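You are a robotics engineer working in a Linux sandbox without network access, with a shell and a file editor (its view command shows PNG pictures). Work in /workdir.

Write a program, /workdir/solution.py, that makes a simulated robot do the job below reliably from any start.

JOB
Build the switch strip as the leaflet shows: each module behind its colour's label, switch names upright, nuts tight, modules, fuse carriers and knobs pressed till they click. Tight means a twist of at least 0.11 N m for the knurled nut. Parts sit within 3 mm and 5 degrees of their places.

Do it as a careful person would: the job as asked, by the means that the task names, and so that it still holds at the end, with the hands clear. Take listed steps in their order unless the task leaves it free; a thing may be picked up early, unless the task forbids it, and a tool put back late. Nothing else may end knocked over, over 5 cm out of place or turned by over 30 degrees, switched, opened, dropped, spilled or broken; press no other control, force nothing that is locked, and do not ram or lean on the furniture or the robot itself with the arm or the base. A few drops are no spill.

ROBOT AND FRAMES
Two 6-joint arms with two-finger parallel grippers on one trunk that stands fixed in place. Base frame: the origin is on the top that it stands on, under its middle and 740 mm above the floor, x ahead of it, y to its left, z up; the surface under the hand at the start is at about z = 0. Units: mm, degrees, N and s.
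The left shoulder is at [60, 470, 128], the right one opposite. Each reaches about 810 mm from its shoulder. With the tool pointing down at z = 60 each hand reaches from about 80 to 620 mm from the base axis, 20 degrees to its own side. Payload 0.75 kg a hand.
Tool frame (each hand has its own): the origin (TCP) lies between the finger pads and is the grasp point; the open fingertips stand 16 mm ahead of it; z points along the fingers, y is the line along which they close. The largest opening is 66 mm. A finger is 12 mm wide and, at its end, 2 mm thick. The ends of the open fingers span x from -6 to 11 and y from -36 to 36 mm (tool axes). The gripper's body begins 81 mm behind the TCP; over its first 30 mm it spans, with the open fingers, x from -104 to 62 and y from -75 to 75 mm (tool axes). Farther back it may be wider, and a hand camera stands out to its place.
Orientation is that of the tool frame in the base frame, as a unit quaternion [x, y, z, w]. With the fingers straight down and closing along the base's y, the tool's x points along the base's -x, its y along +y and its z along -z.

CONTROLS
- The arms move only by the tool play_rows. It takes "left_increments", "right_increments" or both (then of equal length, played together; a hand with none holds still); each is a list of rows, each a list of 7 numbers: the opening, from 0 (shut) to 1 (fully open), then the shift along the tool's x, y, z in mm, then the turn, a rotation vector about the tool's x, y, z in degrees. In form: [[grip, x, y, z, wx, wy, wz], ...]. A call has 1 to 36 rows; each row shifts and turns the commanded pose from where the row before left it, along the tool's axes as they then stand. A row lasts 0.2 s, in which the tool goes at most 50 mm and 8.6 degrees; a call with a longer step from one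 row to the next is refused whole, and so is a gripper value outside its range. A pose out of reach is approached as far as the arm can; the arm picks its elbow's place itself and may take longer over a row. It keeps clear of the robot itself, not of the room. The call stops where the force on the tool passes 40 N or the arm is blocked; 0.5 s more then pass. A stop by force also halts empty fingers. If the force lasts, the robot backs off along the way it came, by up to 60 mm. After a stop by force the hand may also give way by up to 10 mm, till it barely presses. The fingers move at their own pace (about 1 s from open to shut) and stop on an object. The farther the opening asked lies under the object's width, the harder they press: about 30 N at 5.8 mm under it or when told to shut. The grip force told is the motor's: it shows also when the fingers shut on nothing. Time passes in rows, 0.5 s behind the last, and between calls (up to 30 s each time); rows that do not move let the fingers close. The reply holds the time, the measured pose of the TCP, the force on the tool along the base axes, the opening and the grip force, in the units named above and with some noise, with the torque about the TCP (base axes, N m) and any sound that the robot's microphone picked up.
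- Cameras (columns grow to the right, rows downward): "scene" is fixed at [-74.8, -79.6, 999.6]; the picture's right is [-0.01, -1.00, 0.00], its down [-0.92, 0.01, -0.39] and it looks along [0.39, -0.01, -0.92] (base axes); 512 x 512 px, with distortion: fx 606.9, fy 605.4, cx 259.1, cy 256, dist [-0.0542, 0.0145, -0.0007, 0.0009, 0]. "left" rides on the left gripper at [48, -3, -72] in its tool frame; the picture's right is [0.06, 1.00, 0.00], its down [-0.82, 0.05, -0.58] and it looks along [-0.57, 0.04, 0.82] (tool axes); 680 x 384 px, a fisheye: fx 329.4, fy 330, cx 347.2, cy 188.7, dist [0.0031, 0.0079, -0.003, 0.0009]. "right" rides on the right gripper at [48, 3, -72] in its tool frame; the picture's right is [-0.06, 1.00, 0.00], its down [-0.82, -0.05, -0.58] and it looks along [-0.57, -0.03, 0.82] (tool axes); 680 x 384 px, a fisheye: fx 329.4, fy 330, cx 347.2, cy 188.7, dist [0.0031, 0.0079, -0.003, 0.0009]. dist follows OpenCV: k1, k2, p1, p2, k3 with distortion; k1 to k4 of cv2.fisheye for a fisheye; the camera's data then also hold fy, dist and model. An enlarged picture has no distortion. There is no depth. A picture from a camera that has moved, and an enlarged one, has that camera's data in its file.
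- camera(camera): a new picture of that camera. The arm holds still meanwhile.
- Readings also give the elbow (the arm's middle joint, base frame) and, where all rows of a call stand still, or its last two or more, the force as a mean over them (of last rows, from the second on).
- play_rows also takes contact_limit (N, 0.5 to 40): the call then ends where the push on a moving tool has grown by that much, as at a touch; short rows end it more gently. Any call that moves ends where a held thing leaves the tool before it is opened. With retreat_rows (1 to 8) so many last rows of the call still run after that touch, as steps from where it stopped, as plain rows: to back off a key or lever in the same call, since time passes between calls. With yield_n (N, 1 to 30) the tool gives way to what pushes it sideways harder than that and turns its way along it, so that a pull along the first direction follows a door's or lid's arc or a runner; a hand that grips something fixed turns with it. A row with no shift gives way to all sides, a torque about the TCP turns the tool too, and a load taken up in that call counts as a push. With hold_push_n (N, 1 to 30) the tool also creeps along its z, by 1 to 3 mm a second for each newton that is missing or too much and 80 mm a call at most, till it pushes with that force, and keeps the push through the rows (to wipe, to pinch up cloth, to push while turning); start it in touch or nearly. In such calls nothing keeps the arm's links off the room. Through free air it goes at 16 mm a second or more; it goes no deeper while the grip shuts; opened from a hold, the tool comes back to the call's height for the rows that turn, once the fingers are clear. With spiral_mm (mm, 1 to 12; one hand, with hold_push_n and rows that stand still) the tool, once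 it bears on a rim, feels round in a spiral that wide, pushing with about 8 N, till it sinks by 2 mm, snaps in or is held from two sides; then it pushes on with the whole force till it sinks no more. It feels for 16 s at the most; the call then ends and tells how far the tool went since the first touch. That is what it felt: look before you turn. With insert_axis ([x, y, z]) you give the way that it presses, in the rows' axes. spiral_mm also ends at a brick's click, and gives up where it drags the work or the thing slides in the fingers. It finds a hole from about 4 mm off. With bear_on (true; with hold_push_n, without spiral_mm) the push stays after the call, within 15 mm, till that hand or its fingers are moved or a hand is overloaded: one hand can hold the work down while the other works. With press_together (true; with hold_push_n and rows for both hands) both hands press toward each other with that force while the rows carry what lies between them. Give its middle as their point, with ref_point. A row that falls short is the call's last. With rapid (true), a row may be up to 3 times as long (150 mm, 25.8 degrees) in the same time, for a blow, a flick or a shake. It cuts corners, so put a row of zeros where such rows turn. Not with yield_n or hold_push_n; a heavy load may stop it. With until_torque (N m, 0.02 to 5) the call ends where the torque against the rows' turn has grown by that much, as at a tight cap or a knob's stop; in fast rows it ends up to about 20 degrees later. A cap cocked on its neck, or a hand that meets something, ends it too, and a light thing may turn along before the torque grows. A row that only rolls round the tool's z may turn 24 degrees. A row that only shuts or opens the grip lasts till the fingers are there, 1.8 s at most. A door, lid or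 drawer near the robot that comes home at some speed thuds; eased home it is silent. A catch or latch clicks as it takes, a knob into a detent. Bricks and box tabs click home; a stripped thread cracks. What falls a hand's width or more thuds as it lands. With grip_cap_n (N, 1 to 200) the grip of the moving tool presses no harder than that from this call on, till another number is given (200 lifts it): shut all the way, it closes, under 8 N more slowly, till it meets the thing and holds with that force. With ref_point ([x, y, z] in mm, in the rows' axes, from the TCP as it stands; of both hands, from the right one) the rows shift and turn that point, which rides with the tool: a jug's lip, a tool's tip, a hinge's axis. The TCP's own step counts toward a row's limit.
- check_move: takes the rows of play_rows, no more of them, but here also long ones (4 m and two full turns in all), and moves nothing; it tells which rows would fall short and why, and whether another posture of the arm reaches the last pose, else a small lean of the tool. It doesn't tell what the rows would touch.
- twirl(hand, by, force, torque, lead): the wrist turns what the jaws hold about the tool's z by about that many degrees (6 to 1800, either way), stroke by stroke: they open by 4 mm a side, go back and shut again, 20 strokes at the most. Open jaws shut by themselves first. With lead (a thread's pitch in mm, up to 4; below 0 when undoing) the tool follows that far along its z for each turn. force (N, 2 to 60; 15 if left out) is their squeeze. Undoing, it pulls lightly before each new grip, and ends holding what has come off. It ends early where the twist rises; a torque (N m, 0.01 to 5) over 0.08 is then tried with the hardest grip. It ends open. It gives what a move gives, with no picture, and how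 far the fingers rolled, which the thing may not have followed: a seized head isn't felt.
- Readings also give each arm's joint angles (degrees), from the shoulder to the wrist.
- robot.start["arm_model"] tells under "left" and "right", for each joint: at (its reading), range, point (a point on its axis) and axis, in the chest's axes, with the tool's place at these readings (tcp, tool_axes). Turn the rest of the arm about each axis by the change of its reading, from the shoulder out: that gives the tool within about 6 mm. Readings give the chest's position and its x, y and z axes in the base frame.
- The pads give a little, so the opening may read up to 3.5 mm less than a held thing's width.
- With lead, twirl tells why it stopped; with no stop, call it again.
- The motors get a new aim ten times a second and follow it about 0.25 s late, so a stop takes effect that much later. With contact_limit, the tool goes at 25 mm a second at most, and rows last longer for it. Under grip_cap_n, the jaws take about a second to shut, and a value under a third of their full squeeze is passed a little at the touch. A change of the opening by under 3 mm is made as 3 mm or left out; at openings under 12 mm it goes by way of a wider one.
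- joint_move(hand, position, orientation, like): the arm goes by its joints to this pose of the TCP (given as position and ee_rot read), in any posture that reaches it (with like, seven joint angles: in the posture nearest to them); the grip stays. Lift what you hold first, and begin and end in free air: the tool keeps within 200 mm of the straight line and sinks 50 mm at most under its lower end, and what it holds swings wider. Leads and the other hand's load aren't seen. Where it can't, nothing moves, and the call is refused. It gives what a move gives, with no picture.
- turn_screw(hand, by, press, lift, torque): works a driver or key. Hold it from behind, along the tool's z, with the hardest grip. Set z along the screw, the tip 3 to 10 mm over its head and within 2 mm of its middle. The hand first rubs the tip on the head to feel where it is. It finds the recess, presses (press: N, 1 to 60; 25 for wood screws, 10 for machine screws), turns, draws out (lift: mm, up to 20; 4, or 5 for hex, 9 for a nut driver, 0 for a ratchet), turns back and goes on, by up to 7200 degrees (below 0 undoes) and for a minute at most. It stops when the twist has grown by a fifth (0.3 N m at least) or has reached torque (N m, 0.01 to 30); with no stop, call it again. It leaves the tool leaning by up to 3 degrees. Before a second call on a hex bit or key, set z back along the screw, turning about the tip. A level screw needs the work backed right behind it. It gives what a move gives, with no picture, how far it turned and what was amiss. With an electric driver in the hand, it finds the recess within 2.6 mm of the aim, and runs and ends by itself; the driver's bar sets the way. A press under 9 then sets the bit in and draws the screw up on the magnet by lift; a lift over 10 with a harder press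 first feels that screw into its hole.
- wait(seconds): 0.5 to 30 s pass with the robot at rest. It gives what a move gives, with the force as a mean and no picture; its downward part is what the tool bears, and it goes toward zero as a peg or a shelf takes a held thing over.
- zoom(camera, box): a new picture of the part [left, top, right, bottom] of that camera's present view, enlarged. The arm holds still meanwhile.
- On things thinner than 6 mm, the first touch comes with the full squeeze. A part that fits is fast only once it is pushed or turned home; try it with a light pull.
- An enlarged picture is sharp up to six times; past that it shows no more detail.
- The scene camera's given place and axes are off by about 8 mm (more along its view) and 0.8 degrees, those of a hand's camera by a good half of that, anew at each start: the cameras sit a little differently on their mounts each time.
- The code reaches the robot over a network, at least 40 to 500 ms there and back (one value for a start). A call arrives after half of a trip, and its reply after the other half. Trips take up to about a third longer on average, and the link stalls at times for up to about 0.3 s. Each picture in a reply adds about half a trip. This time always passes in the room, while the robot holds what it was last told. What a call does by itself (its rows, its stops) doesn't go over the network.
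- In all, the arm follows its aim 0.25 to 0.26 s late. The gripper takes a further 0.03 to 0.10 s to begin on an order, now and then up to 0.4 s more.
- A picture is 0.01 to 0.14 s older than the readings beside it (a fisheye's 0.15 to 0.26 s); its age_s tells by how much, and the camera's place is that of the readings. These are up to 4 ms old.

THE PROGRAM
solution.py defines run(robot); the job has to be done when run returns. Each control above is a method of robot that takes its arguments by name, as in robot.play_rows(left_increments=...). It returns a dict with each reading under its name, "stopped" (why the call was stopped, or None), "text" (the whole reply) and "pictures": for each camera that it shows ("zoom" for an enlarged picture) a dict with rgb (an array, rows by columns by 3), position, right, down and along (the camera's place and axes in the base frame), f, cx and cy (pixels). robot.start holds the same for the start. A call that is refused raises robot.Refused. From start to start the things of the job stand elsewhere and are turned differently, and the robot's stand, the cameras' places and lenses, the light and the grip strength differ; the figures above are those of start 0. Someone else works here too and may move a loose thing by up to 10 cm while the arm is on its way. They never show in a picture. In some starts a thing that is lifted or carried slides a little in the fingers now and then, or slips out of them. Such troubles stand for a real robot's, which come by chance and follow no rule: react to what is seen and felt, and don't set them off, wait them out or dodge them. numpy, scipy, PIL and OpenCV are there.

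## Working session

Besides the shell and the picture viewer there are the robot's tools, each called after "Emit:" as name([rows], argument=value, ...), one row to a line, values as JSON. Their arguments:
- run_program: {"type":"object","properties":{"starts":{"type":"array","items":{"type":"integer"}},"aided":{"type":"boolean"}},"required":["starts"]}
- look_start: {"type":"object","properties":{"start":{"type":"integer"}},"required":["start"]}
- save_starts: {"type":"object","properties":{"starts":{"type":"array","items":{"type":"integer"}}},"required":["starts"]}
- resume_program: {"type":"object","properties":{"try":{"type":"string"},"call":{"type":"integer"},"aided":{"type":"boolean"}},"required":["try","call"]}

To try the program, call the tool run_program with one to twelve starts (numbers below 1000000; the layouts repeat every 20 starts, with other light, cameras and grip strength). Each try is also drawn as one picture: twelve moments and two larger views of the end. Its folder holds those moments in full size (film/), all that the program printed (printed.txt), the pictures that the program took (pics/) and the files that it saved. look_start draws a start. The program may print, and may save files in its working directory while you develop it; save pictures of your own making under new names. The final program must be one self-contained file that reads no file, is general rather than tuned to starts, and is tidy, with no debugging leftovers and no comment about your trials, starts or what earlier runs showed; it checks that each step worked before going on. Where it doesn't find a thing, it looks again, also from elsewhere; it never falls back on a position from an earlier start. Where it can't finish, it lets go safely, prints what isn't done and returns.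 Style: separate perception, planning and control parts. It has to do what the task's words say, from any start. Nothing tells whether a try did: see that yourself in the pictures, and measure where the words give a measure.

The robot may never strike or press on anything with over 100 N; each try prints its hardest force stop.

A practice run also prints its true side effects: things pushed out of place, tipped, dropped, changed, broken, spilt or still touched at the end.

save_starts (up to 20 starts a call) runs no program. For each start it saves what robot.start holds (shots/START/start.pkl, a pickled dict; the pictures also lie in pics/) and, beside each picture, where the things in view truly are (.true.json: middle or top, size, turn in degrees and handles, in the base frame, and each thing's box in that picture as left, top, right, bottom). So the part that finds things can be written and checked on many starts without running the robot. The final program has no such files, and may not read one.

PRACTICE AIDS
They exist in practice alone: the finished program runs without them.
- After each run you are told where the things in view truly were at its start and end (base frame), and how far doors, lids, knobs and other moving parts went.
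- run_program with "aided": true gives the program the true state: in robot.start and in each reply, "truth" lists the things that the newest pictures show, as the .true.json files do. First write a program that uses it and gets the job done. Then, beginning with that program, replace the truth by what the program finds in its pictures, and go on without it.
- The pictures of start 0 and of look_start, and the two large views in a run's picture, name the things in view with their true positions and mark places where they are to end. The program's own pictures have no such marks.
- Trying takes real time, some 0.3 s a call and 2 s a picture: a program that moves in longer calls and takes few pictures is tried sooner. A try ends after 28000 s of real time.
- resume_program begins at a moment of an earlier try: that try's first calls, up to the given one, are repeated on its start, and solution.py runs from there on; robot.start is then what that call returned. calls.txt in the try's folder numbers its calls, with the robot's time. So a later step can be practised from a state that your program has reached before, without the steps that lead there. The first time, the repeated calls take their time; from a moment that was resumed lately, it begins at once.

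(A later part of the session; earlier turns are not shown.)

```bash
cd /workdir && sed -n 1,345p src/c_perception.py
```

```text
# ======================================================================================================
# Perception
# ======================================================================================================

NEAREST = 10.0
HUE_BOOST = 2.0


def camera_pose(picture):
    axes = np.array([picture["right"], picture["down"], picture["along"]]).T
    return pose(Rotation.from_matrix(axes).as_matrix(), picture["position"])


def grain_of(image, blur):
    """Direction of a picture's edges, as the cosine and sine of twice its angle, spread by blur."""
    gx, gy = cv2.Sobel(image, -1, 1, 0, scale=1 / 8), cv2.Sobel(image, -1, 0, 1, scale=1 / 8)
    xx, yy, xy = (gx * gx).sum(2), (gy * gy).sum(2), (gx * gy).sum(2)
    return cv2.GaussianBlur(np.dstack([xx - yy, 2 * xy]) / (xx + yy + 50)[..., None], (0, 0), blur)


@dataclass
class Match:
    """A shape fitted to a picture."""
    seen: np.ndarray          # its pose in the camera's frame
    support: float = 0.0      # share of its visible edge points that lie on an edge of the picture
    count: int = 0            # number of those points
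    information: np.ndarray = field(default_factory=lambda: np.eye(6) * 1e-6)

    @property
    def merit(self):
        return (self.support - 0.4) * self.count


class View:
    """An enlarged (pinhole) picture, the true pose of its camera and the solids known to be in the way."""

    def __init__(self, picture, camera, blockers=(), white=np.ones(3)):
        self.camera = camera
        self.focal = picture["f"]
        self.centre = np.array([picture["cx"], picture["cy"]]) - 0.5
        rgb = picture["rgb"].astype(np.float32)
        self.image = cv2.GaussianBlur(rgb, (0, 0), 1.0)
        self.linear = cv2.GaussianBlur((rgb / 255) ** 2.2, (0, 0), 1.0)
        self.size = np.array(rgb.shape[1::-1])
        self.blocked = np.zeros(rgb.shape[:2], np.uint8)
        self.tint = white
        self.block(blockers)

    def block(self, solids):
        for solid in solids:
            cv2.fillConvexPoly(self.blocked, self.silhouette(solid).round().astype(np.int32), 1)
        self.white = self.tint * np.median(np.append(self.linear[..., 1][self.blocked == 0], 0.4))
        self._grains = {}

    def pixels(self, points):
        """Picture coordinates of points given in the camera's frame."""
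        return self.focal * points[..., :2] / np.maximum(points[..., 2:], 1e-3) + self.centre

    def on_plane(self, pixels, height):
        """Where the lines of sight through pixels meet the level plane at a height."""
        pixels = np.asarray(pixels, float)
        rays = np.concatenate([(pixels - self.centre) / self.focal, np.ones(pixels.shape[:-1] + (1,))], -1)
        rays = rays @ self.camera[:3, :3].T
        eye = self.camera[:3, 3]
        return eye + rays * (height - eye[2]) / np.minimum(rays[..., 2:], -1e-3)

    @staticmethod
    def sample(image, pixels):
        flat = pixels.reshape(-1, pixels.shape[-2], 2).astype(np.float32)
        values = cv2.remap(image, flat, None, cv2.INTER_LINEAR)
        return values.reshape(pixels.shape[:-1] + image.shape[2:])

    def silhouette(self, solid):
        """Outline in the picture of a solid given in the base frame."""
        ends = apply(inverse(self.camera), solid.ends)
        ends = ends[(ends[..., 2] > NEAREST).any(1)]
        if len(ends) == 0:
            return np.full((1, 2), -1, np.float32)
        way = ends[:, ::-1] - ends
        ends = ends + way * (np.maximum(NEAREST - ends[..., 2:], 0) / np.maximum(way[..., 2:], 1e-9))
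        return cv2.convexHull(self.pixels(ends.reshape(-1, 3)).astype(np.float32))[:, 0]

    def shows(self, points, border=4):
        """Which points (camera frame) lie in the picture and clear of the blockers."""
        pixels = self.pixels(points)
        free = (pixels > border).all(1) & (pixels < self.size - 1 - border).all(1) & (points[:, 2] > NEAREST)
        columns, rows = pixels[free].round().astype(int).T
        free[free] = self.blocked[rows, columns] == 0
        return free

    def footprint(self):
        """Corners of the stretch of table that the picture shows from not too flat an angle."""
        corners = self.on_plane(self.size * np.array([(0, 0), (0, 1), (1, 0), (1, 1)]), 0)[:, :2]
        eye, radius = self.camera[:2, 3], 0.9 * self.camera[2, 3]
        return np.maximum(corners.min(0), eye - radius), np.minimum(corners.max(0), eye + radius)

    def edge_points(self, shape, seen):
        """The shape's visible edge points: their indices, pixels and the edges' normals in the picture."""
        index = shape.seen_from(inverse(seen)[:3, 3])
        index = index[self.shows(apply(seen, shape.points[index]))]
        points = apply(seen, shape.points[index])
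        pixels = self.pixels(points)
        along = self.pixels(points + 0.1 * shape.tangents[index] @ seen[:3, :3].T) - pixels
        broadside = norm(along) > 0.02 * self.focal / points[:, 2]
        along = along[broadside] / norm(along[broadside])[:, None]
        return index[broadside], pixels[broadside], along[:, ::-1] * (-1, 1)

    def _slopes(self, image, pixels, normals, steps):
        line = pixels[:, None] + normals[:, None] * steps[..., None]
        side = normals[:, None, ::-1] * (1.5, -1.5)
        profile = sum(self.sample(image, line + k * side) for k in (-1, 0, 1))
        return norm(profile[:, 2:] - profile[:, :-2]) / 6

    def nearest_edges(self, pixels, normals, reach):
        """Distance along each normal to the likeliest edge within reach, and that edge's strength."""
        def summit(a, b, c):
            return np.clip(0.5 * (a - c) / np.minimum(a - 2 * b + c, -1e-6), -1, 1)

        steps = np.arange(-reach - 2, reach + 3)
        slope = self._slopes(self.image, pixels, normals, steps)
        inner, steps = slope[:, 1:-1], steps[2:-2]
        merit = np.where((inner >= slope[:, :-2]) & (inner > slope[:, 2:]), np.minimum(inner, 12 + 0.1 * inner), 0)
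        merit = merit * np.exp(-0.5 * (steps / (0.6 * reach)) ** 2)
        rows, best = np.arange(len(pixels)), merit.argmax(1)
        distance = steps[best] + summit(*(slope[rows, best + k] for k in range(3)))
        if reach <= 3:
            # A lens blurs light, not pixel values: only in linear light does an edge keep its place.
            fine = self._slopes(self.linear, pixels, normals, distance[:, None] + np.arange(-2, 3))
            distance = distance + summit(*np.log(fine + 1e-6).T)
        return distance, np.where(merit.max(1) > 0, inner[rows, best], 0)

    def fit(self, shape, seen, spread, reaches=(10, 7, 5, 3, 2, 2), prior=None):
        """Draws a shape onto the picture's edges. spread: how far (mm, degrees; along and about the shape's
        axes) it is expected to lie from prior, which is where it starts unless given."""
        prior = seen if prior is None else prior
        stiffness = (spread * MM_AND_DEG) ** -2
        for reach in reaches:
            index, pixels, normals = self.edge_points(shape, seen)
            if len(index) < 12:
                return Match(seen)
            distance, strength = self.nearest_edges(pixels, normals, reach)
            targets, own = pixels + normals * distance[:, None], shape.points[index]
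            trust = np.clip((strength - 1.5) / 6, 0, 1)
            for tolerance in (0.5, 0.3, 0.2):
                points = apply(seen, own)
                misses = ((targets - self.pixels(points)) * normals).sum(1)
                pull = np.c_[normals, -(normals * points[:, :2]).sum(1) / points[:, 2]] * self.focal / points[:, 2:]
                pull = pull @ seen[:3, :3]
                jacobian = np.c_[pull, np.cross(own, pull)]
                weights = trust / (1 + (misses / (reach * tolerance)) ** 2) ** 2 * 4 / reach ** 2
                information = jacobian.T @ (jacobian * weights[:, None])
                gradient = jacobian.T @ (weights * misses) + stiffness * offset(seen, prior)
                seen = nudge(seen, np.linalg.solve(information + np.diag(stiffness), gradient))
        support = (trust * np.exp(-0.5 * (misses / np.maximum(0.9, 0.25 * self.focal / points[:, 2])) ** 2)).mean()
        return Match(seen, float(support), len(index), information + np.eye(6) * 1e-6)

    def grain(self, blur):
        if blur not in self._grains:
            self._grains[blur] = grain_of(self.image, blur) * (self.blocked == 0)[..., None]
        return self._grains[blur]

    def colours(self, shape, seen, probes):
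        """Colours, as if lit from above, at those probes (points with normals) of a shape that are in view.

        A fourth column tells whether a channel is burnt out, which shifts the hue and pales the colour."""
        eye = inverse(seen)[:3, 3]
        sight = eye - probes[:, :3]
        probes = probes[(sight * probes[:, 3:]).sum(1) > 0.3 * norm(sight)]
        probes = probes[~shape.hides(eye, probes[:, :3]) & self.shows(apply(seen, probes[:, :3]))]
        if len(probes) == 0:
            return np.zeros((0, 4))
        light = 0.47 + 0.53 * np.maximum(probes[:, 3:] @ (self.camera @ seen)[2, :3], 0)
        values = self.sample(self.linear, self.pixels(apply(seen, probes[:, :3])))
        return np.c_[values / self.white / light[:, None], values.max(1) > 0.94]

    def scan(self, shape, seen, trials, blur, most=200):
        """How well the edges that the shape shows at pose seen line up with the picture's at each trial."""
        index = shape.seen_from(inverse(seen)[:3, 3])
        index = index[np.linspace(0, len(index) - 1, min(most, len(index))).astype(int)]
        own, tangents = shape.points[index].astype(np.float32), shape.tangents[index].astype(np.float32)
        scores = []
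        for first in range(0, len(trials), 2000):
            batch = trials[first:first + 2000].astype(np.float32)
            points = apply(batch, own)
            along = tangents @ np.swapaxes(batch[:, :3, :3], 1, 2)
            u = along[..., 0] * points[..., 2] - points[..., 0] * along[..., 2]
            v = along[..., 1] * points[..., 2] - points[..., 1] * along[..., 2]
            grain = self.sample(self.grain(blur), self.pixels(points))
            agreement = (grain[..., 0] * (v * v - u * u) - grain[..., 1] * 2 * u * v) / (u * u + v * v + 1e-9)
            scores.append(agreement.mean(1))
        return np.concatenate(scores)


def best_apart(scores, places, count):
    """Indices of the best scores whose places (scaled) lie at least 1 apart."""
    scores, chosen = scores.copy(), []
    while len(chosen) < count and scores.max() > -np.inf:
        chosen.append(scores.argmax())
        scores[norm(places - places[chosen[-1]]) < 1] = -np.inf
    return chosen


def find_long_part(views, shape, xs, ys, headings, spread, tries=12):
    """Searches the table for a long thing whose features repeat. Gives the view that shows it best, and the fit."""
    places = np.array(list(itertools.product(xs, ys, headings)), float)
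    trials = pose(about(Z, places[:, 2]), places * (1, 1, 0))
    scores = np.array([view.scan(shape, inverse(view.camera) @ trials[len(trials) // 2],
                                 inverse(view.camera) @ trials, 3.5, 200 // len(views) + 40) for view in views])
    fits = []
    for k in best_apart(scores.sum(0), places / (10, 10, 5), tries):
        view = views[scores[:, k].argmax()]
        fits.append((view, view.fit(shape, inverse(view.camera) @ trials[k], spread, (12, 10, 8, 5, 3, 2))))
    view, best = max(fits, key=lambda fit: fit[1].merit)
    return view, view.fit(shape, best.seen, spread, (6, 5, 4, 3, 3, 2, 2))


class Outline:
    """The rectangle or circle that the top of a resting body shows, and the kinds that rest like that."""

    PIXEL = 1.25

    def __init__(self, width, length, height, is_round):
        self.height, self.rests, self.stencils = height, [], []
        if is_round:
            angle = np.arange(60) * 6 * DEG
            normals = np.c_[np.cos(angle), np.sin(angle)]
            points = normals * width / 2
        else:
            sides = [(side * width / 2, y, 1, 0) for side in (-1, 1) for y in np.arange(1 - length / 2, length / 2)]
            ends = [(x, side * length / 2, 0, 1) for side in (-1, 1) for x in np.arange(1 - width / 2, width / 2)]
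            points, normals = np.hsplit(np.array(sides + ends), 2)
        self.girth, self.rim = len(points), np.c_[points[::4], np.full(len(points[::4]), height)]
        self.headings = np.arange(0, 1 if is_round else 180, 10)
        half = int(norm(points).max() / self.PIXEL) + 1
        for rotation in about(Z, self.headings)[:, :2, :2]:
            column, row = (np.round(points @ rotation.T / self.PIXEL).astype(int) + half).T
            u, v = rotation @ normals.T
            stencil = np.zeros((2, 2 * half + 1, 2 * half + 1), np.float32)
            np.add.at(stencil, (slice(None), row, column), np.array([u * u - v * v, 2 * u * v]) / len(points))
            self.stencils.append(stencil)

    def peaks(self, view):
        """Scores and level poses of the places where a picture shows this outline."""
        xs, ys = (np.arange(a, b, self.PIXEL) for a, b in zip(*view.footprint()))
        grid = np.stack([*np.meshgrid(xs, ys), np.full((len(ys), len(xs)), self.height)], -1)
        pixels = view.pixels(apply(inverse(view.camera), grid)).astype(np.float32)
        fineness = self.PIXEL * view.focal / (view.camera[2, 3] - self.height)
        image = cv2.GaussianBlur(view.image, (0, 0), max(0.35 * fineness, 0.1))
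        # A dark part in the shade differs from the table by little but its hue.
        image += HUE_BOOST * (image - image.mean(2, keepdims=True))
        grain = grain_of(cv2.remap(image, pixels, None, cv2.INTER_LINEAR, borderMode=cv2.BORDER_REPLICATE), 1.0)
        grain *= view.shows(apply(inverse(view.camera), grid).reshape(-1, 3)).reshape(len(ys), len(xs), 1)
        layers = cv2.split(grain)
        scores = np.array([sum(cv2.filter2D(layer, -1, part) for layer, part in zip(layers, stencil))
                           for stencil in self.stencils])
        best = scores.max(0)
        summits = (best > 0.36) & (best >= cv2.dilate(best, np.ones((5, 5))))
        return [(best[row, column], pose(about(Z, self.headings[scores[:, row, column].argmax()]),
                                         (xs[column], ys[row], 0))) for row, column in np.argwhere(summits)]


def outlines():
    found = {}
    for kind, rotation in ((kind, rotation) for kind in SMALL_KINDS for rotation in kind.rests):
        rest = kind.resting(rotation)
        width, length, depth = np.abs(rotation) @ kind.size
        standing = abs(rotation[2, 2]) > 0.5
        height = apply(rest, Z * kind.size[2] / 2)[2] + (depth / 2 if standing or not kind.is_round else 0)
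        if kind.is_round and standing:
            corners = apply(rest, kind.shape.corners)
            width = length = 2 * norm(corners[corners[:, 2] > height - 0.1, :2]).max()
        key = (round(width), round(length), kind.is_round and standing)
        if key not in found:
            found[key] = Outline(width, length, height, key[2])
        found[key].rests += [(kind, pose(about(Z, half_turn)) @ rest) for half_turn in ((0,) if standing else (0, 180))]
    return list(found.values())


OUTLINES = outlines()
# How far (mm along and degrees about the base's axes) a thing at rest may lie from a guess at its pose.
AT_REST = np.array([(3, 3, 0.4), (0.5, 0.5, 6)])


def colour_misfits(samples, name):
    """How unlike a named colour each sample is: about 1 if it is of that colour, 9 at the most."""
    hue, chroma, grey = PALETTE[name]
    red, green, blue, burnt = samples.T
    hues, greys = np.arctan2(np.sqrt(3) * (green - blue), 2 * red - green - blue) / DEG, samples[:, :3].min(1)
    chromas = np.ptp(samples[:, :3], axis=1)
    hue_spread = 3 + 12 * burnt + 0.6 / np.maximum(np.minimum(chromas, chroma) - 0.15, 1e-3) ** 2
    floor = 0.15 + 0.25 * grey
    misfits = ((((hues - hue + 180) % 360 - 180) / hue_spread) ** 2
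               + (np.log((np.maximum(chromas, 0.8 * chroma * burnt) + floor) / (chroma + floor)) / 0.35) ** 2
               + (np.log((greys + 0.3) / (grey + 0.3)) / 0.45) ** 2)
    return np.minimum(misfits, 9)


def colour_misfit(samples, name):
    """The mean misfit of some samples, drawn toward a middling one if they are few."""
    return (colour_misfits(samples, name).sum() + 2.5) / (len(samples) + 1)


@dataclass(eq=False)
class Reading:
    """One way to read a thing in a picture."""
    kind: Kind
    pose: np.ndarray
    support: float = 1.0
    scores: dict = field(default_factory=dict)    # for each colour: how well the picture bears this reading out
    perched: bool = False                         # whether it may lie on or against something

    @property
    def middle(self):
        return self.kind.middle(self.pose)

    @property
    def solid(self):
        return self.kind.hull.placed(self.pose)

    @property
    def score(self):
        return max(self.scores.values())

    @property
    def credible(self):
        return self.support > 0.45 and self.score > 25


def lettering(view, seen, xs, ys, z):
    """A patch of a part's top as seen from straight above."""
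    xs, ys = np.meshgrid(xs, ys)
    return view.sample(view.image, view.pixels(apply(seen, np.stack([xs, ys, np.full_like(xs, z)], -1))))


def name_side(view, seen):
    """Above 0 if the name on a switch's rocker lies on its -y half."""
    def strokes(side):
        patch = lettering(view, seen, np.arange(-5.2, 5.3, 0.4), side * np.arange(4, 10.6, 0.5), 39.2)
        return np.abs(patch[:, 2:] - patch[:, :-2]).mean() + np.abs(patch[2:] - patch[:-2]).mean() + 0.3
    return np.log(strokes(-1) / strokes(1))


def is_rated(view, seen, z):
    """Between -1 and 1: whether the end of a carrier at height z bears its rating in white."""
    patch = lettering(view, seen, np.arange(-3.6, 3.7, 0.15), np.arange(-3, 3.01, 0.15), z)
```

```bash
cd /workdir && sed -n 345,670p src/c_perception.py
```

```text
    patch = lettering(view, seen, np.arange(-3.6, 3.7, 0.15), np.arange(-3, 3.01, 0.15), z)
    ground, white = np.percentile(patch.min(2), (25, 95))
    return np.clip(((white - ground) / (np.percentile(patch.max(2), 25) + 1) - 0.25) / 0.15, -1, 1)


def rating_side(view, seen):
    """Above 0 if a carrier's rating reads upright.

    A rating ends in an A, which leaves the upper right corner of the lettering emptier than the lower left.
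    """
    xs, ys = np.arange(-4.8, 4.81, 0.15), np.arange(-3, 3.01, 0.15)
    patch = lettering(view, seen, xs, ys, 27.4).min(2)
    ground, white = np.percentile(patch, (35, 95))
    ink = np.clip((patch - ground) / (white - ground + 1) - 0.4, 0, None) + 1e-9
    spans = [np.interp((0.02, 0.98), profile.cumsum() / profile.sum(), axis)
             for profile, axis in ((ink.sum(0), xs), (ink.sum(1), ys))]
    u, v = np.meshgrid(*((axis - span.mean()) for axis, span in zip((xs, ys), spans)))
    corners = [np.exp(-((side * u - np.ptp(spans[0]) / 2) ** 2 / 0.6 + (side * v - np.ptp(spans[1]) / 3) ** 2 / 1.0))
               for side in (-1, 1)]
    return np.log(((ink * corners[0]).sum() + 1) / ((ink * corners[1]).sum() + 1))


def read_thing(view, kind, guess, reaches):
    """Fits a kind to the picture, starting from a pose at rest, and weighs its edges, colours and lettering."""
    spread = (AT_REST @ np.abs(guess[:3, :3])).ravel()
    match = view.fit(kind.shape, inverse(view.camera) @ guess, spread, reaches)
    if kind is KNOB and upright(guess) and 0.2 < match.support < 0.9:
        # Its chamfer shows two rings close together, and one side may have caught the wrong one.
        jolts = pose(position=rings((1.2, 0), sides=6))
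        match = max(match, *(view.fit(kind.shape, match.seen @ jolt, spread, (3, 2, 2)) for jolt in jolts),
                    key=lambda one: one.support)
    paint, casing = (view.colours(kind.shape, match.seen, probes) for probes in (kind.paint, kind.casing))
    place, merit, side = view.camera @ match.seen, match.merit * kind.shape.spacing, 1
    if kind is CARRIER:
        for end, way in ((27.4, 1), (0, -1)):
            sight = inverse(match.seen)[:3, 3] - end * Z
            if way * sight[2] > 0.25 * norm(sight):
                rated = is_rated(view, match.seen, end)
                merit += 10 * max(rated, 0) + 30 * (way * rated - 1)
        side = rating_side(view, match.seen)
    elif kind is SWITCH and upright(place):
        side = name_side(view, match.seen)
    elif place[2, 2] < -0.9:
        # Parts seldom stand on their heads, and a knob looks much the same either way up.
        merit -= 25
    elif kind is NUT and abs(inverse(match.seen)[2, 3]) < 0.15 * norm(match.seen[:3, 3]):
        # Seen edge on, a whole ring falls on one line, which any straight edge bears out.
        merit -= 20
    scores = {}
    for colour in kind.colours:
        own = colour_misfit(paint, colour)
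        body = colour_misfit(casing, "white") if len(kind.casing) else own
        scores[colour] = merit + 8 * (3 - own) + 8 * (3 - body)
    return Reading(kind, place if side > 0 else place @ HALF_TURN, match.support, scores)


def find_things(view):
    """The things that a picture shows on the table, each as its readings, the best one first."""
    peaks = [(score, outline, place) for outline in OUTLINES for score, place in outline.peaks(view)]
    back, candidates = inverse(view.camera), []
    for _, outline, place in sorted(peaks, key=lambda peak: (0.2 - peak[0]) * peak[1].girth ** 0.5):
        middle = apply(place, Z * outline.height / 2)
        if any(found[0].support > 0.7 and found[0].score > 1.2 * outline.girth
               and norm(found[0].middle - middle) < max(found[0].kind.size) / 2 for found in candidates):
            continue
        if view.shows(apply(back @ place, outline.rim)).mean() < 0.7 or not view.shows(apply(back, middle[None])):
            continue
        reach = int(np.clip(2.5 * view.focal / apply(back, middle)[2], 4, 12))
        readings = []
        for kind, rest in outline.rests:
            readings.append(read_thing(view, kind, place @ rest, (reach, reach // 2 + 1, 3, 2)))
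            if readings[0].support < 0.25:
                break
        candidates.append(sorted(readings, key=lambda reading: -reading.score))
    things = []
    for readings in sorted(candidates, key=lambda readings: -readings[0].score):
        best = readings[0]
        if best.credible and not any(covers(view, other[0], best) for other in things):
            things.append(readings)
    return things


def covers(view, reading, other):
    """Whether two readings claim the same part of a picture."""
    def hull(one):
        pixels = view.pixels(apply(inverse(view.camera) @ one.pose, one.kind.shape.corners))
        return cv2.convexHull(pixels.astype(np.float32))
    hulls = hull(reading), hull(other)
    return cv2.intersectConvexConvex(*hulls)[0] > 0.4 * min(map(cv2.contourArea, hulls))


def scan_views(views, shape, trials, blur, most):
    """The sum over pictures of how well a shape lines up with them at each of some like poses."""
    return sum(view.scan(shape, inverse(view.camera) @ trials[0], inverse(view.camera) @ trials, blur, most)
               for view in views)


def read_together(views, kind, place, perched):
    """How well several pictures bear out that a part lies at a pose."""
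    readings = [read_thing(view, kind, place, (5, 3, 2)) for view in views]
    if sum(reading.pose[:3, 1] @ place[:3, 1] for reading in readings) < 0:
        place = place @ HALF_TURN
    scores = {colour: np.mean([reading.scores[colour] for reading in readings]) for colour in kind.colours}
    return Reading(kind, place, np.mean([reading.support for reading in readings]), scores, perched)


def read_in_space(views, kind, place):
    """Fits a kind that may lie at any height and tilt to several pictures at once."""
    chance = np.random.default_rng(0)
    for size, blur in ((1.0, 4.5), (0.6, 2.5), (0.3, 2.5)):
        jolts = chance.normal(size=(500, 6)) * (2, 2, 2, 6, 6, 6) * MM_AND_DEG * np.linspace(0, size, 500)[:, None]
        trials = place @ pose(turn(jolts[:, 3:]), jolts[:, :3] + Z * kind.size[2] / 2) @ shift(z=-kind.size[2] / 2)
        place = trials[scan_views(views, kind.shape, trials, blur, 150).argmax()]
    for reach in (9, 7, 5, 4, 4):
        matches = [view.fit(kind.shape, inverse(view.camera) @ place, (4, 4, 4, 6, 6, 6), (reach,)) for view in views]
        pull = sum(match.information @ offset(place, view.camera @ match.seen) for view, match in zip(views, matches))
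        place = nudge(place, np.linalg.solve(sum(match.information for match in matches), pull))
    return read_together(views, kind, place, perched=True)


def find_perched(views, kind, colour, guesses):
    """Readings of a part that lies on or against something, the best first. guesses: poses, stacked by attitude."""
    def likeness(view):
        values = view.linear.reshape(-1, 3)
        misfits = colour_misfits(np.c_[values / view.white / 0.75, values.max(1) > 0.94],
                                 "white" if len(kind.casing) else colour)
        return (1 - misfits / 9).astype(np.float32).reshape(view.blocked.shape)

    maps, peaks = [likeness(view) for view in views], []
    inner = block(*0.6 * kind.size[:2], 0.2 * kind.size[2], 0.8 * kind.size[2])
    for trials in guesses:
        scores = sum(view.sample(like, view.pixels(apply(inverse(view.camera) @ trials, inner))).mean(1)
                     for view, like in zip(views, maps)) * 0.4
        chosen = (-scores).argsort()[:len(scores) // 4 + 1]
        trials, scores = trials[chosen], scores[chosen] + scan_views(views, kind.shape, trials[chosen], 4.5, 80)
        peaks += [(scores[k], trials[k]) for k in best_apart(scores, trials[:, :2, 3] / 15, 2)]
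    scores, poses = map(np.array, zip(*peaks))
    places = np.c_[poses[:, :3, 3] / 5, poses[:, :3, 2] * 4, np.abs(poses[:, :3, 0]) * 4 * (not kind.is_round)]
    readings = [read_in_space(views, kind, poses[k]) for k in best_apart(scores, places, 40)]
    return sorted(readings, key=lambda one: -one.scores[colour])


def find_fallen_fascia(views, place):
    """Readings of the fascia where it has come down near a pose, on any side and on anything; the best first."""
    steps = np.arange(-100, 101, 5)
    moves = np.array(sorted(itertools.product(steps, steps, np.arange(-24, 25, 3)), key=norm))
    spots = pose(about(Z, heading(place) + moves[:, 2]), (place[:3, 3] + moves) * (1, 1, 0))
    guesses = (spots @ shift(z=lift) @ FASCIA.resting(about(Y, pitch) @ about(X, roll))
               for roll, pitch, lift in itertools.product(range(0, 360, 30), (0, -5, 5), (0, 35)))
    readings = find_perched(views, FASCIA, "brass", guesses)
    for _ in range(2):
        # Its windows repeat and look much the same from both sides, so a good fit may have a better neighbour.
        for along, flip in itertools.product((-28, 0, 28), (np.eye(4), pose(about(X, 180), 23 * Z))):
            guess = readings[0].pose @ shift(x=along) @ flip
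            lying = relocate(views[0], FASCIA, FASCIA.fallen(guess), 6).pose
            readings += [read_in_space(views, FASCIA, guess), read_together(views, FASCIA, lying, perched=False)]
        readings.sort(key=lambda one: 80 * one.perched - one.score)
    return readings


def white_of(view, strip):
    """What white looks like to a camera, judged by the frame's grey top."""
    probes = np.array(top_probes(np.arange(-140, 141, 10), (-24.5, 24.5), FRAME_TOP))
    grey = np.median(view.colours(FRAME, inverse(view.camera) @ strip, probes)[:, :3] * view.white, 0)
    return grey / grey[1] / FRAME_TINT


def read_labels(views, strip):
    """The pocket behind each colour's label. Where a label is hidden or unclear the leaflet decides."""
    misfits = 2.0 - 2.0 * np.eye(len(POCKETS))
    for column, x in enumerate(POCKETS):
        probes = np.array([(x + dx, -28.1, 23, 0, -1, 0) for dx in (-8, -3, 3, 8)])
        samples = np.vstack([view.colours(FRAME, inverse(view.camera) @ strip, probes) for view in views])
        misfits[:, column] += [colour_misfit(samples, colour) for colour in LEAFLET_COLOURS]
    return {LEAFLET_COLOURS[row]: POCKETS[column] for row, column in zip(*linear_sum_assignment(misfits))}


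def relocate(view, kind, place, reach=10):
    """Reads a thing anew that is expected to rest within reach of a pose."""
    steps = np.arange(-reach, reach + 0.1)
    moves = np.array(list(itertools.product(steps, steps, (0,) if kind.is_round else (-6, -3, 0, 3, 6))))
    trials = pose(about(Z, moves[:, 2]) @ place[:3, :3], place[:3, 3] + moves * (1, 1, 0))
    back = inverse(view.camera)
    scores = view.scan(kind.shape, back @ place, back @ trials, 3)
    best = max((read_thing(view, kind, trials[k], (10, 7, 5, 3, 2, 2))
                for k in best_apart(scores, moves / (3, 3, 9), 3)), key=lambda reading: reading.support)
    if best.pose[:3, 1] @ place[:3, 1] < 0:
        best.pose = best.pose @ HALF_TURN
    return best


def find_held(view, kind, tool, held):
    """Fits a part that the fingers hold, expected at pose held in the tool frame."""
    def merit(match):
        # From so close, a tilt looks much like a shift: of two good fits the one nearer to held is the likelier.
        slid = offset(back @ PINCH, match.seen @ inverse(held) @ PINCH) / MM_AND_DEG
        return match.support - 0.01 * norm(slid / (1, 0.5, 2, 0.5, give, 0.5))

    back, give = inverse(view.camera) @ tool, 3 if kind is FASCIA else 1
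    moves = np.array(list(itertools.product(np.arange(-6, 6.1, 0.5), (-0.7, 0, 0.7), np.arange(-3, 9.1, 0.75),
                                            np.arange(-6 * give, 6.1 * give, 2))))
    trials = back @ PINCH @ pose(about(Y, moves[:, 3]), moves[:, :3]) @ inverse(PINCH) @ held
    scores = view.scan(kind.shape, back @ held, trials, 2.5) - 0.01 / give * norm(moves / (1, 1, 2, 1))
    return max((view.fit(kind.shape, trials[k], (2, 2, 2, 3, 3, 3), (8, 6, 4, 3, 2, 2))
                for k in best_apart(scores, moves / (1, 1, 1.5, 3), 6)), key=merit)


def find_seated(view, seat, place):
    """The pose of the part that sits in or on a seat, or None if there is none."""
    kind, heights = seat.kind, np.arange(-1, seat.clear + 2, 0.5)[:, None]
    trials = inverse(view.camera) @ place @ pose(position=heights * Z)
    scores = view.scan(kind.crown, trials[0], trials, 2.5)
    match = max((view.fit(kind.crown, trials[k], (1, 1, 2, 3, 3, 2), (6, 4, 3, 2, 2))
                 for k in best_apart(scores, heights / 4, 4)), key=lambda one: one.support)
    misfit = colour_misfit(view.colours(kind.shape, match.seen, kind.paint[kind.paint[:, 5] > 0]), seat.colour)
    trace('seated', view, kind, view.camera @ match.seen, f'{match.support:.2f} {misfit:.1f}', offset(place, view.camera @ match.seen) / U)
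    # An empty holder and the bare frame have much the outline of what goes there, but not its colour.
    return view.camera @ match.seen if match.support > 0.5 and (misfit < 3 or kind not in (CARRIER, FASCIA)) else None


@dataclass(eq=False)
class Thing:
    """A loose thing on the table: the ways to read it, the best first, and whether that is from a close look."""
    readings: list
    checked: bool = False

    @property
    def middle(self):
        return self.readings[0].middle

    def read_as(self, seat):
        return next((one for one in self.readings if one.kind is seat.kind and seat.colour in one.scores), None)


class World:
    """What is known of the table."""

    STRIP = (Solid(block(304, 56, 0, FRAME_TOP)), Solid(block(346, 24, 0, 8)))
    ROBOT = [Solid(rings((radius, 0), (radius, height), sides=12) + (x, y, 0))
             for x, y, radius, height in ((0, 0, 54, 70), (0, 0, 32, 900), (60, -470, 113, 22), (60, -470, 62, 150),
                                          (60, 470, 113, 22), (60, 470, 62, 150))]
    SAME_PLACE = 22

    def __init__(self):
        self.strip = self.leaflet = None
        self.things, self.seats = [], []

    def fitted(self):
        return [solid.placed(self.strip @ seat.place @ shift(z=seat.height))
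                for seat in self.seats if seat.filled for solid in seat.kind.shape.solids]

    def fixtures(self):
        """The strip with the parts that are in it, and the robot's post and feet."""
        return [solid.placed(self.strip) for solid in self.STRIP] + self.fitted() + self.ROBOT

    def blockers(self, fascia=True):
        """The large things, whose edges are not to be taken for those of small parts."""
        large = self.fixtures() + [solid.placed(self.leaflet) for solid in LEAFLET.solids if self.leaflet is not None]
        large += [thing.readings[0].solid for thing in self.things if fascia and thing.readings[0].kind is FASCIA]
        return [solid.grown(1.5) for solid in large]

    def near(self, point, small=True):
        things = [thing for thing in self.things if (thing.readings[0].kind is not FASCIA) == small]
        nearest = min(things, key=lambda thing: norm(thing.middle - point), default=None)
        return nearest if nearest and norm(nearest.middle - point) < self.SAME_PLACE else None

    def accounts_for(self, reading):
        """Whether a part that is already known takes up the place of a reading."""
        middles = [seat.kind.middle(self.strip @ seat.place) for seat in self.seats if seat.filled]
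        middles += [thing.middle for thing in self.things]
        belly = np.r_[reading.middle - Z * reading.kind.size.min() / 4, 1]
        return (any(norm(middle - reading.middle) < 9 for middle in middles)
                or any((solid.planes @ belly).max() < -1 for solid in self.fitted()))

    def screens(self, eye, thing):
        """What hides some of a thing on the bare table from a point."""
        if thing.readings[0].perched:
            return []
        solids = self.fixtures() + [other.readings[0].solid for other in self.things if other is not thing]
        rays = apply(thing.readings[0].pose, thing.readings[0].kind.skin) - eye
        return [solid.grown(1.0) for solid in solids if solid.crossed(eye, rays).any()]

    def expect(self, reading, place):
        """Notes where a thing that has left the fingers should now lie."""
        self.things.append(Thing([Reading(reading.kind, place, reading.support, reading.scores)]))

    def absorb(self, found, anew=None):
        """Takes in what a picture shows. What a close look has told is kept, but for the thing looked at anew."""
        for readings in sorted(found, key=lambda readings: -readings[0].score):
            known = self.near(readings[0].middle)
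            if known is None:
                self.things.append(Thing(readings))
            elif known is anew:
                known.readings, anew = readings, None
            elif not known.checked and readings[0].score > known.readings[0].score:
                known.readings = readings

    def review(self, view, anew=None):
        """Forgets the small things that a picture ought to show but does not, and takes in the others."""
        found = find_things(view)
        for thing in list(self.things):
            kind, place = thing.readings[0].kind, thing.readings[0].pose
            seen = any(norm(readings[0].middle - thing.middle) < 8 for readings in found)
            if seen or kind is FASCIA or thing.readings[0].perched:
                continue
            if thing is anew or view.shows(apply(inverse(view.camera) @ place, kind.skin)).all():
                again = sorted((read_thing(view, one.kind, one.pose, (12, 8, 5, 3, 2)) for one in thing.readings),
                               key=lambda one: -one.score)
                if again[0].credible and not any(covers(view, readings[0], again[0]) for readings in found):
                    found.append(again)
                else:
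                    self.things.remove(thing)
        self.absorb(found, anew)

    def thing_for(self, seat):
        """The thing that goes to a seat when all are shared out among the empty seats, or None."""
        def doubt(thing, empty):
            reading, best = thing.read_as(empty), thing.readings[0]
            if reading is None:
                return 1000
            return best.score - reading.scores[empty.colour] + 40 * max(0.85 - best.support, 0)

        empties = [other for other in self.seats if not other.filled]
        doubts = [[doubt(thing, empty) for thing in self.things] + [45] * len(empties) for empty in empties]
        chosen = linear_sum_assignment(doubts)[1][empties.index(seat)]
        return self.things[chosen] if chosen < len(self.things) else None
```

```bash
cd /workdir && cat tmp/w.py; echo ------; cat tmp/f1.py; echo -----; cat final.py; ls runs | tail -20; cat tmp/fdrop.txt
```

```text
from tmp.u import *
import lib
_R={}
def run_of(r):
    if r not in _R: _R[r]=pickle.load(open(f'runs/{r}/log.pkl','rb'))
    return _R[r]
def job_at(r,i):
    L,N=run_of(r)
    class R: start=L[0][2]
    job=Job(R); load_state(job,[n[3] for n in N if n[1]=='state' and n[2]<=i][-1])
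    for a in job.traffic.arms: a._read([l[2] for l in L[:i+1] if l[0] in('play_rows','start') and 'refused' not in l[2]][-1])
    return job
def view_at(r,i,blockers=True):
    L,N=run_of(r); job=job_at(r,i); arm=[a for a in job.traffic.arms if a.side==L[i][1]['camera']][0]
    fingers=[p.placed(arm.tool) for s in(-1,1) for p in finger(s,arm.opening,1.0)]
    return View(picof(r,i),arm.camera,fingers+(job.world.blockers() if blockers else []),arm.white),job,arm
def show(rs): return ' | '.join('%s z%.0f %.2f %s'%(x.kind.name[-7:],x.pose[2,2],x.support,{k:round(v) for k,v in x.scores.items()}) for x in rs)
def truth_at(r,i):
    L,N=run_of(r); return L[i][2].get('truth',[])
------
import sys,time; sys.path.insert(0,'/workdir')
from tmp.f0 import *
from multiprocessing import Pool
def one(a):
    r,ks=a; vs=[fv(r+'_start220',k,False) for k in ks]; job,spot=vs[0][1:]; vs=[v[0] for v in vs]; t=time.time()
    job.world.things.pop()
    xs=find_fallen_fascia(vs,pose(job.world.strip[:3,:3],spot))
    u=[]
    for x in xs:
        if all(norm(x.middle-y.middle)>3 or abs(x.pose[2,2]-y.pose[2,2])>0.1 for y in u): u.append(x)
    return '%s %s %.0fs '%(r,ks,time.time()-t)+' | '.join('%s %s %.2f s%.0f %s'%(x.middle,att(x.pose),x.support,x.score,'P'*x.perched+'ACC'*job.world.accounts_for(x)) for x in u[:3])
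with Pool(2) as p: print('\n'.join(p.map(one,[(r,ks) for r in('054','055','056','057') for ks in((0,1),(0,2))],1)))
-----
"""dev tool: writes the clean solution.py from src"""
import glob, re, sys
out = []
for f in sorted(glob.glob('/workdir/src/[a-g]_*.py')):
    text = open(f).read().rstrip('\n') + '\n'
    lines = [l for l in text.split('\n') if not re.match(r'\s+(note|say|trace|log|checkpoint|restore)\(', l)]
    out.append('\n'.join(lines).replace('[:LAST_STEP]', ''))
text = '\n\n'.join(out)
dest = sys.argv[1] if len(sys.argv) > 1 else '/workdir/solution.py'
open(dest, 'w').write(text)
compile(text, dest, 'exec')
for n, l in enumerate(text.split('\n'), 1):
    if len(l) > 120: print('long', n, len(l), l.strip()[:60])
    if re.search(r'truth|\bU\b|LAST_STEP|pickle|open\(', l): print('dev?', n, l.strip()[:80])
print(len(text.split('\n')), 'lines')
052_start208
052_start209
052_start210
052_start211
053_start212
053_start213
053_start214
053_start215
053_start216
053_start217
053_start218
053_start219
053_start220
053_start221
053_start222
053_start223
054_start220
055_start220
056_start220
057_start220
33 0
```

```bash
cd /workdir && grep -il fascia runs/*/printed.txt | head -30; grep -h "fascia" runs/0[3-5]*/printed.txt | cut -c1-160 | sort | uniq -c | sort -rn | head -20; echo; cat runs/04[5-9]*/printed.txt runs/05[0-3]*/printed.txt | grep -v "^cpu" | sed 's/ at [+-][0-9]* mm//' | cut -c1-100 | sort | uniq -c | sort -rn | head -50; cat tmp/f0.py
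```

```text
runs/003_start0/printed.txt
runs/029_start3/printed.txt
runs/030_start4/printed.txt
runs/033_start10/printed.txt
runs/033_start11/printed.txt
runs/034_start12/printed.txt
runs/035_start0/printed.txt
runs/035_start16/printed.txt
runs/035_start18/printed.txt
runs/035_start19/printed.txt
runs/041_start0/printed.txt
runs/042_start19/printed.txt
runs/044_start13/printed.txt
runs/047_start112/printed.txt
runs/048_start112/printed.txt
runs/049_start112/printed.txt
runs/050_start13/printed.txt
runs/051_start114/printed.txt
runs/052_start203/printed.txt
runs/052_start208/printed.txt
runs/053_start212/printed.txt
runs/054_start220/printed.txt
runs/055_start220/printed.txt
runs/056_start220/printed.txt
runs/057_start220/printed.txt
      6 brass fascia at +0 mm: it is nowhere to be seen
      4 Not done: brown fuse holder at +28 mm, black dimmer at -130 mm, teal dimmer at +130 mm, brass fascia at +0 mm, orange fuse carrier at -28 mm, brown fuse carrier
      2 brass fascia at +0 mm: stopped in row 7 (right hand): the held thing left the tool; the commanded pose is now the measured one
      2 brass fascia at +0 mm: it does not sit in the fingers as it should
      2 Not done: black dimmer at -130 mm, teal dimmer at +130 mm, brass fascia at +0 mm, orange fuse carrier at -28 mm, brown fuse carrier at +28 mm, steel nut at -130
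      1 brass fascia at +0 mm: the hand does not come to its place
      1 brass fascia at +0 mm: stopped in row 6 (left hand): the held thing left the tool; the commanded pose is now the measured one
      1 brass fascia at +0 mm: stopped in row 3 (left hand): the held thing left the tool; the commanded pose is now the measured one
      1 brass fascia at +0 mm: stopped in row 11 (right hand): the held thing left the tool; the commanded pose is now the measured one
      1 brass fascia at +0 mm: it is no longer where it was
      1 [{'name': 'brass fascia', 'centre': [473.0, -110.0, 7.0], 'size': [304.0, 56.0, 13.0], 'yaw': -83.0, 'tilt': 180, 'foot_top_z': [0.0, 13.0]}]
      1 [{'name': 'brass fascia', 'centre': [456.0, -107.0, 7.0], 'size': [304.0, 56.0, 13.0], 'yaw': -86.0, 'tilt': 180, 'foot_top_z': [0.0, 13.0]}]
      1 [{'name': 'brass fascia', 'centre': [446.0, -99.0, 7.0], 'size': [304.0, 56.0, 13.0], 'yaw': -83.0, 'tilt': 180, 'foot_top_z': [0.0, 13.0]}]
      1 [{'name': 'brass fascia', 'centre': [359.0, -100.0, 51.0], 'size': [304.0, 56.0, 13.0], 'yaw': -94.0, 'tilt': 5, 'foot_top_z': [30.0, 72.0]}]
      1 Not done: white pilot lamp at +0 mm, orange fuse holder at -28 mm, brown fuse holder at +28 mm, black dimmer at -130 mm, teal dimmer at +130 mm, brass fascia at
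      1 Not done: white pilot lamp at +0 mm, brown fuse holder at +28 mm, black dimmer at -130 mm, teal dimmer at +130 mm, brass fascia at +0 mm, orange fuse carrier at
      1 Not done: white pilot lamp at +0 mm, black dimmer at -130 mm, teal dimmer at +130 mm, brass fascia at +0 mm, orange fuse carrier at -28 mm, brown fuse carrier a
      1 Not done: red switch at -84 mm, white pilot lamp at +0 mm, orange fuse holder at -28 mm, brown fuse holder at +28 mm, black dimmer at -130 mm, teal dimmer at +1
      1 Not done: orange fuse holder at -28 mm, brown fuse holder at +28 mm, black dimmer at -130 mm, teal dimmer at +130 mm, brass fascia at +0 mm, orange fuse carrier
      1 Not done: brass fascia at +0 mm, orange fuse carrier at -28 mm, brown fuse carrier at +28 mm, steel nut at -130 mm, steel nut at +130 mm, brass knob at -130 mm,

     45 The switch strip is built.
     17 brown fuse holder: there is no way to take it
      9 white pilot lamp: something is in the way at its seat
      4 yellow switch: it is no longer where it was
      3 green switch: it is no longer where it was
      3 blue switch: it is no longer where it was
      2 red switch: it is no longer where it was
      2 brass knob: stopped in row 6 (right hand): the held thing left the tool; the commanded pose is now t
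      2 Not done: brown fuse holder, black dimmer at -130 mm, teal dimmer at +130 mm, brass fascia at +0 mm,
      1 yellow switch: the hand does not come to its place
      1 yellow switch: stopped in row 3 (left hand): the held thing left the tool; the commanded pose is now
      1 yellow switch: stopped in row 25 (right hand): the held thing left the tool; the commanded pose is n
      1 white pilot lamp: it is no longer where it was
      1 white pilot lamp [349.5  25.5  39.2] [347.0, 25.0, 40.0]
      1 teal dimmer: stopped in row 8 (right hand): the held thing left the tool; the commanded pose is now 
      1 teal dimmer: stopped in row 21 (right hand): the held thing left the tool; the commanded pose is now
      1 teal dimmer: stopped in row 16 (right hand): the held thing left the tool; the commanded pose is now
      1 teal dimmer [ 330.1 -102.2   46.5] [332.0, -103.0, 60.0]
      1 steel nut: it is no longer where it was
      1 green switch: the hand does not come to its place
      1 green switch: stopped in row 3 (right hand): the held thing left the tool; the commanded pose is now
      1 brown fuse holder: stopped in row 6 (right hand): the held thing left the tool; the commanded pose i
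      1 brown fuse holder: stopped in row 24 (right hand): the held thing left the tool; the commanded pose 
      1 brown fuse holder: stopped in row 14 (right hand): the held thing left the tool; the commanded pose 
      1 brown fuse holder: stopped in row 1 (right hand): the held thing left the tool; the commanded pose i
      1 brown fuse holder: something is in the way
      1 brown fuse holder: it is nowhere to be seen
      1 brown fuse holder [ 346.6 -223.9   40.1] [350.0, -225.0, 40.0]
      1 brass knob: there is no way to take it
      1 brass knob: stopped in row 7 (left hand): the held thing left the tool; the commanded pose is now th
      1 brass knob: no free way
      1 brass fascia: stopped in row 7 (right hand): the held thing left the tool; the commanded pose is now
      1 brass fascia: stopped in row 3 (left hand): the held thing left the tool; the commanded pose is now 
      1 brass fascia: stopped in row 11 (right hand): the held thing left the tool; the commanded pose is no
      1 brass fascia: it is no longer where it was
      1 blue switch: stopped in row 5 (right hand): the held thing left the tool; the commanded pose is now 
      1 black dimmer: stopped in row 3 (left hand): the held thing left the tool; the commanded pose is now 
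      1 black dimmer: stopped in row 11 (right hand): the held thing left the tool; the commanded pose is no
      1 black dimmer [ 406.9 -257.6   29.5] [409.0, -258.0, 43.0]
      1 Not done: white pilot lamp, black dimmer at -130 mm, teal dimmer at +130 mm, brass fascia at +0 mm, 
      1 Not done: black dimmer, teal dimmer at +130 mm, brass fascia at +0 mm, orange fuse carrier at -28 mm
import sys,time; sys.path.insert(0,'/workdir')
from tmp.w import *
def fv(r,k,blocked):
    L,N=run_of(r); n=[n for n in N if n[1]=='fview'][k]; i=n[0]
    class R: start=L[0][2]
    job=Job(R); load_state(job,[m[3] for m in N if m[1]=='state' and m[0]<=i][-1])
    arm=[a for a in job.traffic.arms if a.side==L[i][1]['camera']][0]; arm._read(L[i-1][2])
    fingers=[p.placed(arm.tool) for s in(-1,1) for p in finger(s,arm.opening,1.0)]
    return View(picof(r,i),arm.camera,fingers+(job.world.blockers(fascia=False) if blocked else []),arm.white),job,n[2]
def att(p): return 'roll %.0f pitch %.0f'%(np.arctan2(p[2,1],p[2,2])/DEG,np.arcsin(p[2,0])/DEG)
if __name__=='__main__':
  for r,k,per in(('054',0,0),('054',2,0),('055',0,0),('057',0,0),('057',1,0),('056',0,0),('056',0,1),('056',2,1),('054',0,1)):
    v,job,spot=fv(r+'_start220',k,not per); NOTES.clear(); t=time.time(); s=np.arange(-120,121,4) if not per else np.arange(-60,61,5)
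    x=find_fascia([v],spot[0]+s,spot[1]+s,-90+(np.arange(-30,31,3) if not per else np.arange(-18,19,3)),per)
    print(r,k,per,'%.0fs'%(time.time()-t),x and (x.middle,round(heading(x.pose)),att(x.pose)))
    print('    ',' | '.join('%s %.2f n%d c%.1f'%(att(n[6]),n[3],n[4],n[5]) for n in sorted(NOTES,key=lambda n:(0.4-n[3])*n[4])[:4]))
```

```bash
cd /workdir && grep -l "fascia at +0 mm: stopped" runs/*/printed.txt; for r in $(grep -l "fascia at +0 mm: stopped" runs/*/printed.txt); do d=$(dirname $r); echo == $d; [ -f $d/text.txt ] && grep -n -B6 -A8 '!!!! brass fascia' $d/text.txt | cut -c1-190; done
```

```text
runs/030_start4/printed.txt
runs/035_start18/printed.txt
runs/051_start114/printed.txt
runs/052_start203/printed.txt
runs/052_start208/printed.txt
== runs/030_start4
142- 466 bear19 r [ 0.2  1.4 -1.2 -0.6  0.3 -0.3] F [ 2.6  1.1 26. ] op 34.0  snap
143- 468 checkpoint
144- 470 seated 0.59 2.5 [ 0.4 -1.  -1.5  0.4 -0.3  0. ]
145- 472 == brass fascia at +0 mm stage 3.5 r [ 363.7 -149.1    7. ] [180.   0.   0.] pitch 0 F [-10.2  -8.8  -4.1] op 66.0  
146- 475 relocate 0.82 [ 0.1  0.3 -0.1 -0.1 -0.   0. ] {'brass': 355}
147- 480 shut r [-0.5  0.4  0.4 -0.2 -0.2  0. ] F [-1.5 -2.7  2.4] op 36.3  
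148: 482 !!!! brass fascia at +0 mm stopped in row 7 (right hand): the held thing left the tool; the commanded pose is now the measured one
149- 484 checkpoint
150- 486 seated 0.56 2.5 [ 0.   0.1 -1.5  0.8 -0.2  0.6]
151- 486 search brass fascia at +0 mm
152- 492 == brass fascia at +0 mm stage 3.5 r [ 358.7 -140.6    7. ] [180.   0.   0.] pitch 7 F [1.8 0.9 3.2] op 66.0  
153- 494 relocate 0.80 [-0.2  0.2  0.3 -0.  -0.  -0.1] {'brass': 335}
154- 499 shut r [ 0.2  0.  -0.5 -0.1 -0.2  0. ] F [ 0.4 -1.   2.1] op 36.3  
155- 502 held 0.80 [-0.1  0.5 -1.1  0.6  0.1 -0.1]
156- 507 down r [-5.   0.5  3.8 -0.1  1.1 -0. ] F [0.8 5.2 4.4] op 36.0  
== runs/035_start18
142- 573 bear11 r [-0.2 -0.6 -5.5  0.1 -0.2  0.2] F [ 0.8  0.  17. ] op 34.0  
143- 574 bear15 r [-0.3 -0.7 -0.4  0.  -0.1  0.1] F [ 2.6  1.8 17.7] op 34.0  snap
144- 576 checkpoint
145- 578 == brass fascia at +0 mm stage 3.8 l [445.1  29.    7.3] [180.   0.   0.] pitch 22 F [6.5 0.2 3.6] op 65.7  
146- 581 relocate 0.88 [ 0.1  0.4 -0.5 -0.1 -0.1  0. ] {'brass': 526}
147- 586 shut l [-1.3  0.9 -0.8 -0.  -0.4  0.1] F [-1.6  0.9  3.1] op 55.7  
148: 588 !!!! brass fascia at +0 mm stopped in row 6 (left hand): the held thing left the tool; the commanded pose is now the measured one
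149- 590 checkpoint
150- 592 == brass fascia at +0 mm stage 3.8 l [453.1  25.5   6.6] [180.   0.   0.] pitch 23 F [-1.   0.3 -5.1] op 65.9  
151- 594 relocate 0.86 [ 0.1  0.   0.4 -0.1  0.   0. ] {'brass': 496}
152- 600 shut l [ 1.4  0.1 -1.6  0.1  0.1  0.2] F [11.8 -9.2 -0.9] op 55.7  
153- 603 held 0.82 [-0.6  0.1 -2.3  1.  -0.2  0.2]
154- 608 down l [ 0.8  1.4  1.1  0.2 -0.3  0.1] F [1.3 2.6 5.1] op 55.7  
155- 612 == brass fascia at +0 mm fit 0.0 r [181.2  -0.4   7.1] [ 351.5 -152.5   30. ] pitch 0 F [5.6 0.5 2.8] op 65.9  
156- 615 relocate 0.91 [ 1.1 -0.   0.3 -0.2 -0.  -0. ] {'brass': 576}
== runs/051_start114
157- 545 shut l [ 0.4 -1.2 -1.  -0.   0.1 -0.2] F [-5.3  4.3  1.1] op 55.9  
158- 548 held 0.81 [-0.1 -0.1 -1.2  0.   0.  -0.1]
159- 551 down l [ 0.6  1.3  0.5 -0.  -0.1  0. ] F [ 6.1 -7.7 -1.8] op 55.9  
160- 556 == brass fascia at +0 mm fit 0.3 r [406.4 -44.5   6.1] [ 297.8 -102.    30. ] pitch 0 F [ 0.   0.3 -5.2] op 65.9  
161- 559 relocate 0.89 [ 0.2  0.6  0.5 -0.1 -0.1 -0.1] {'brass': 497}
162- 565 shut r [-0.6 -0.2 -0.3  0.1 -0.1  0.2] F [ 7.1  9.6 -0.5] op 55.9  
163: 567 !!!! brass fascia at +0 mm stopped in row 11 (right hand): the held thing left the tool; the commanded pose is now the measured one
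164- 569 checkpoint
165- 571 seated 0.60 8.6 [ 0.1 -0.7 -1.2  0.1  0.9  0.3]
166- 573 == brass fascia at +0 mm stage 3.2 r [426.7 -29.7   6.7] [401.7 -54.7   0. ] pitch 15 F [-10.2  -9.5  -4.9] op 65.9  
167- 576 relocate 0.83 [-0.2  0.1  0.2 -0.2  0.  -0.1] {'brass': 295}
168- 581 shut r [ 0.7 -0.2  1.2 -0.2  0.4  0.1] F [0.6 0.4 2.1] op 36.3  
169- 584 held 0.83 [ 0.1 -0.9  0.3 -1.4  0.2  0.2]
170- 587 down r [-0.7  1.2  0.2  0.1  0.3 -0. ] F [0.4 3.4 4.1] op 36.3  
171- 593 == brass fascia at +0 mm fit 0.0 r [402.6 -54.    7.2] [ 297.8 -102.    30. ] pitch 0 F [-2.1 -1.2 -5.1] op 65.9  
== runs/052_start203
== runs/052_start208
```

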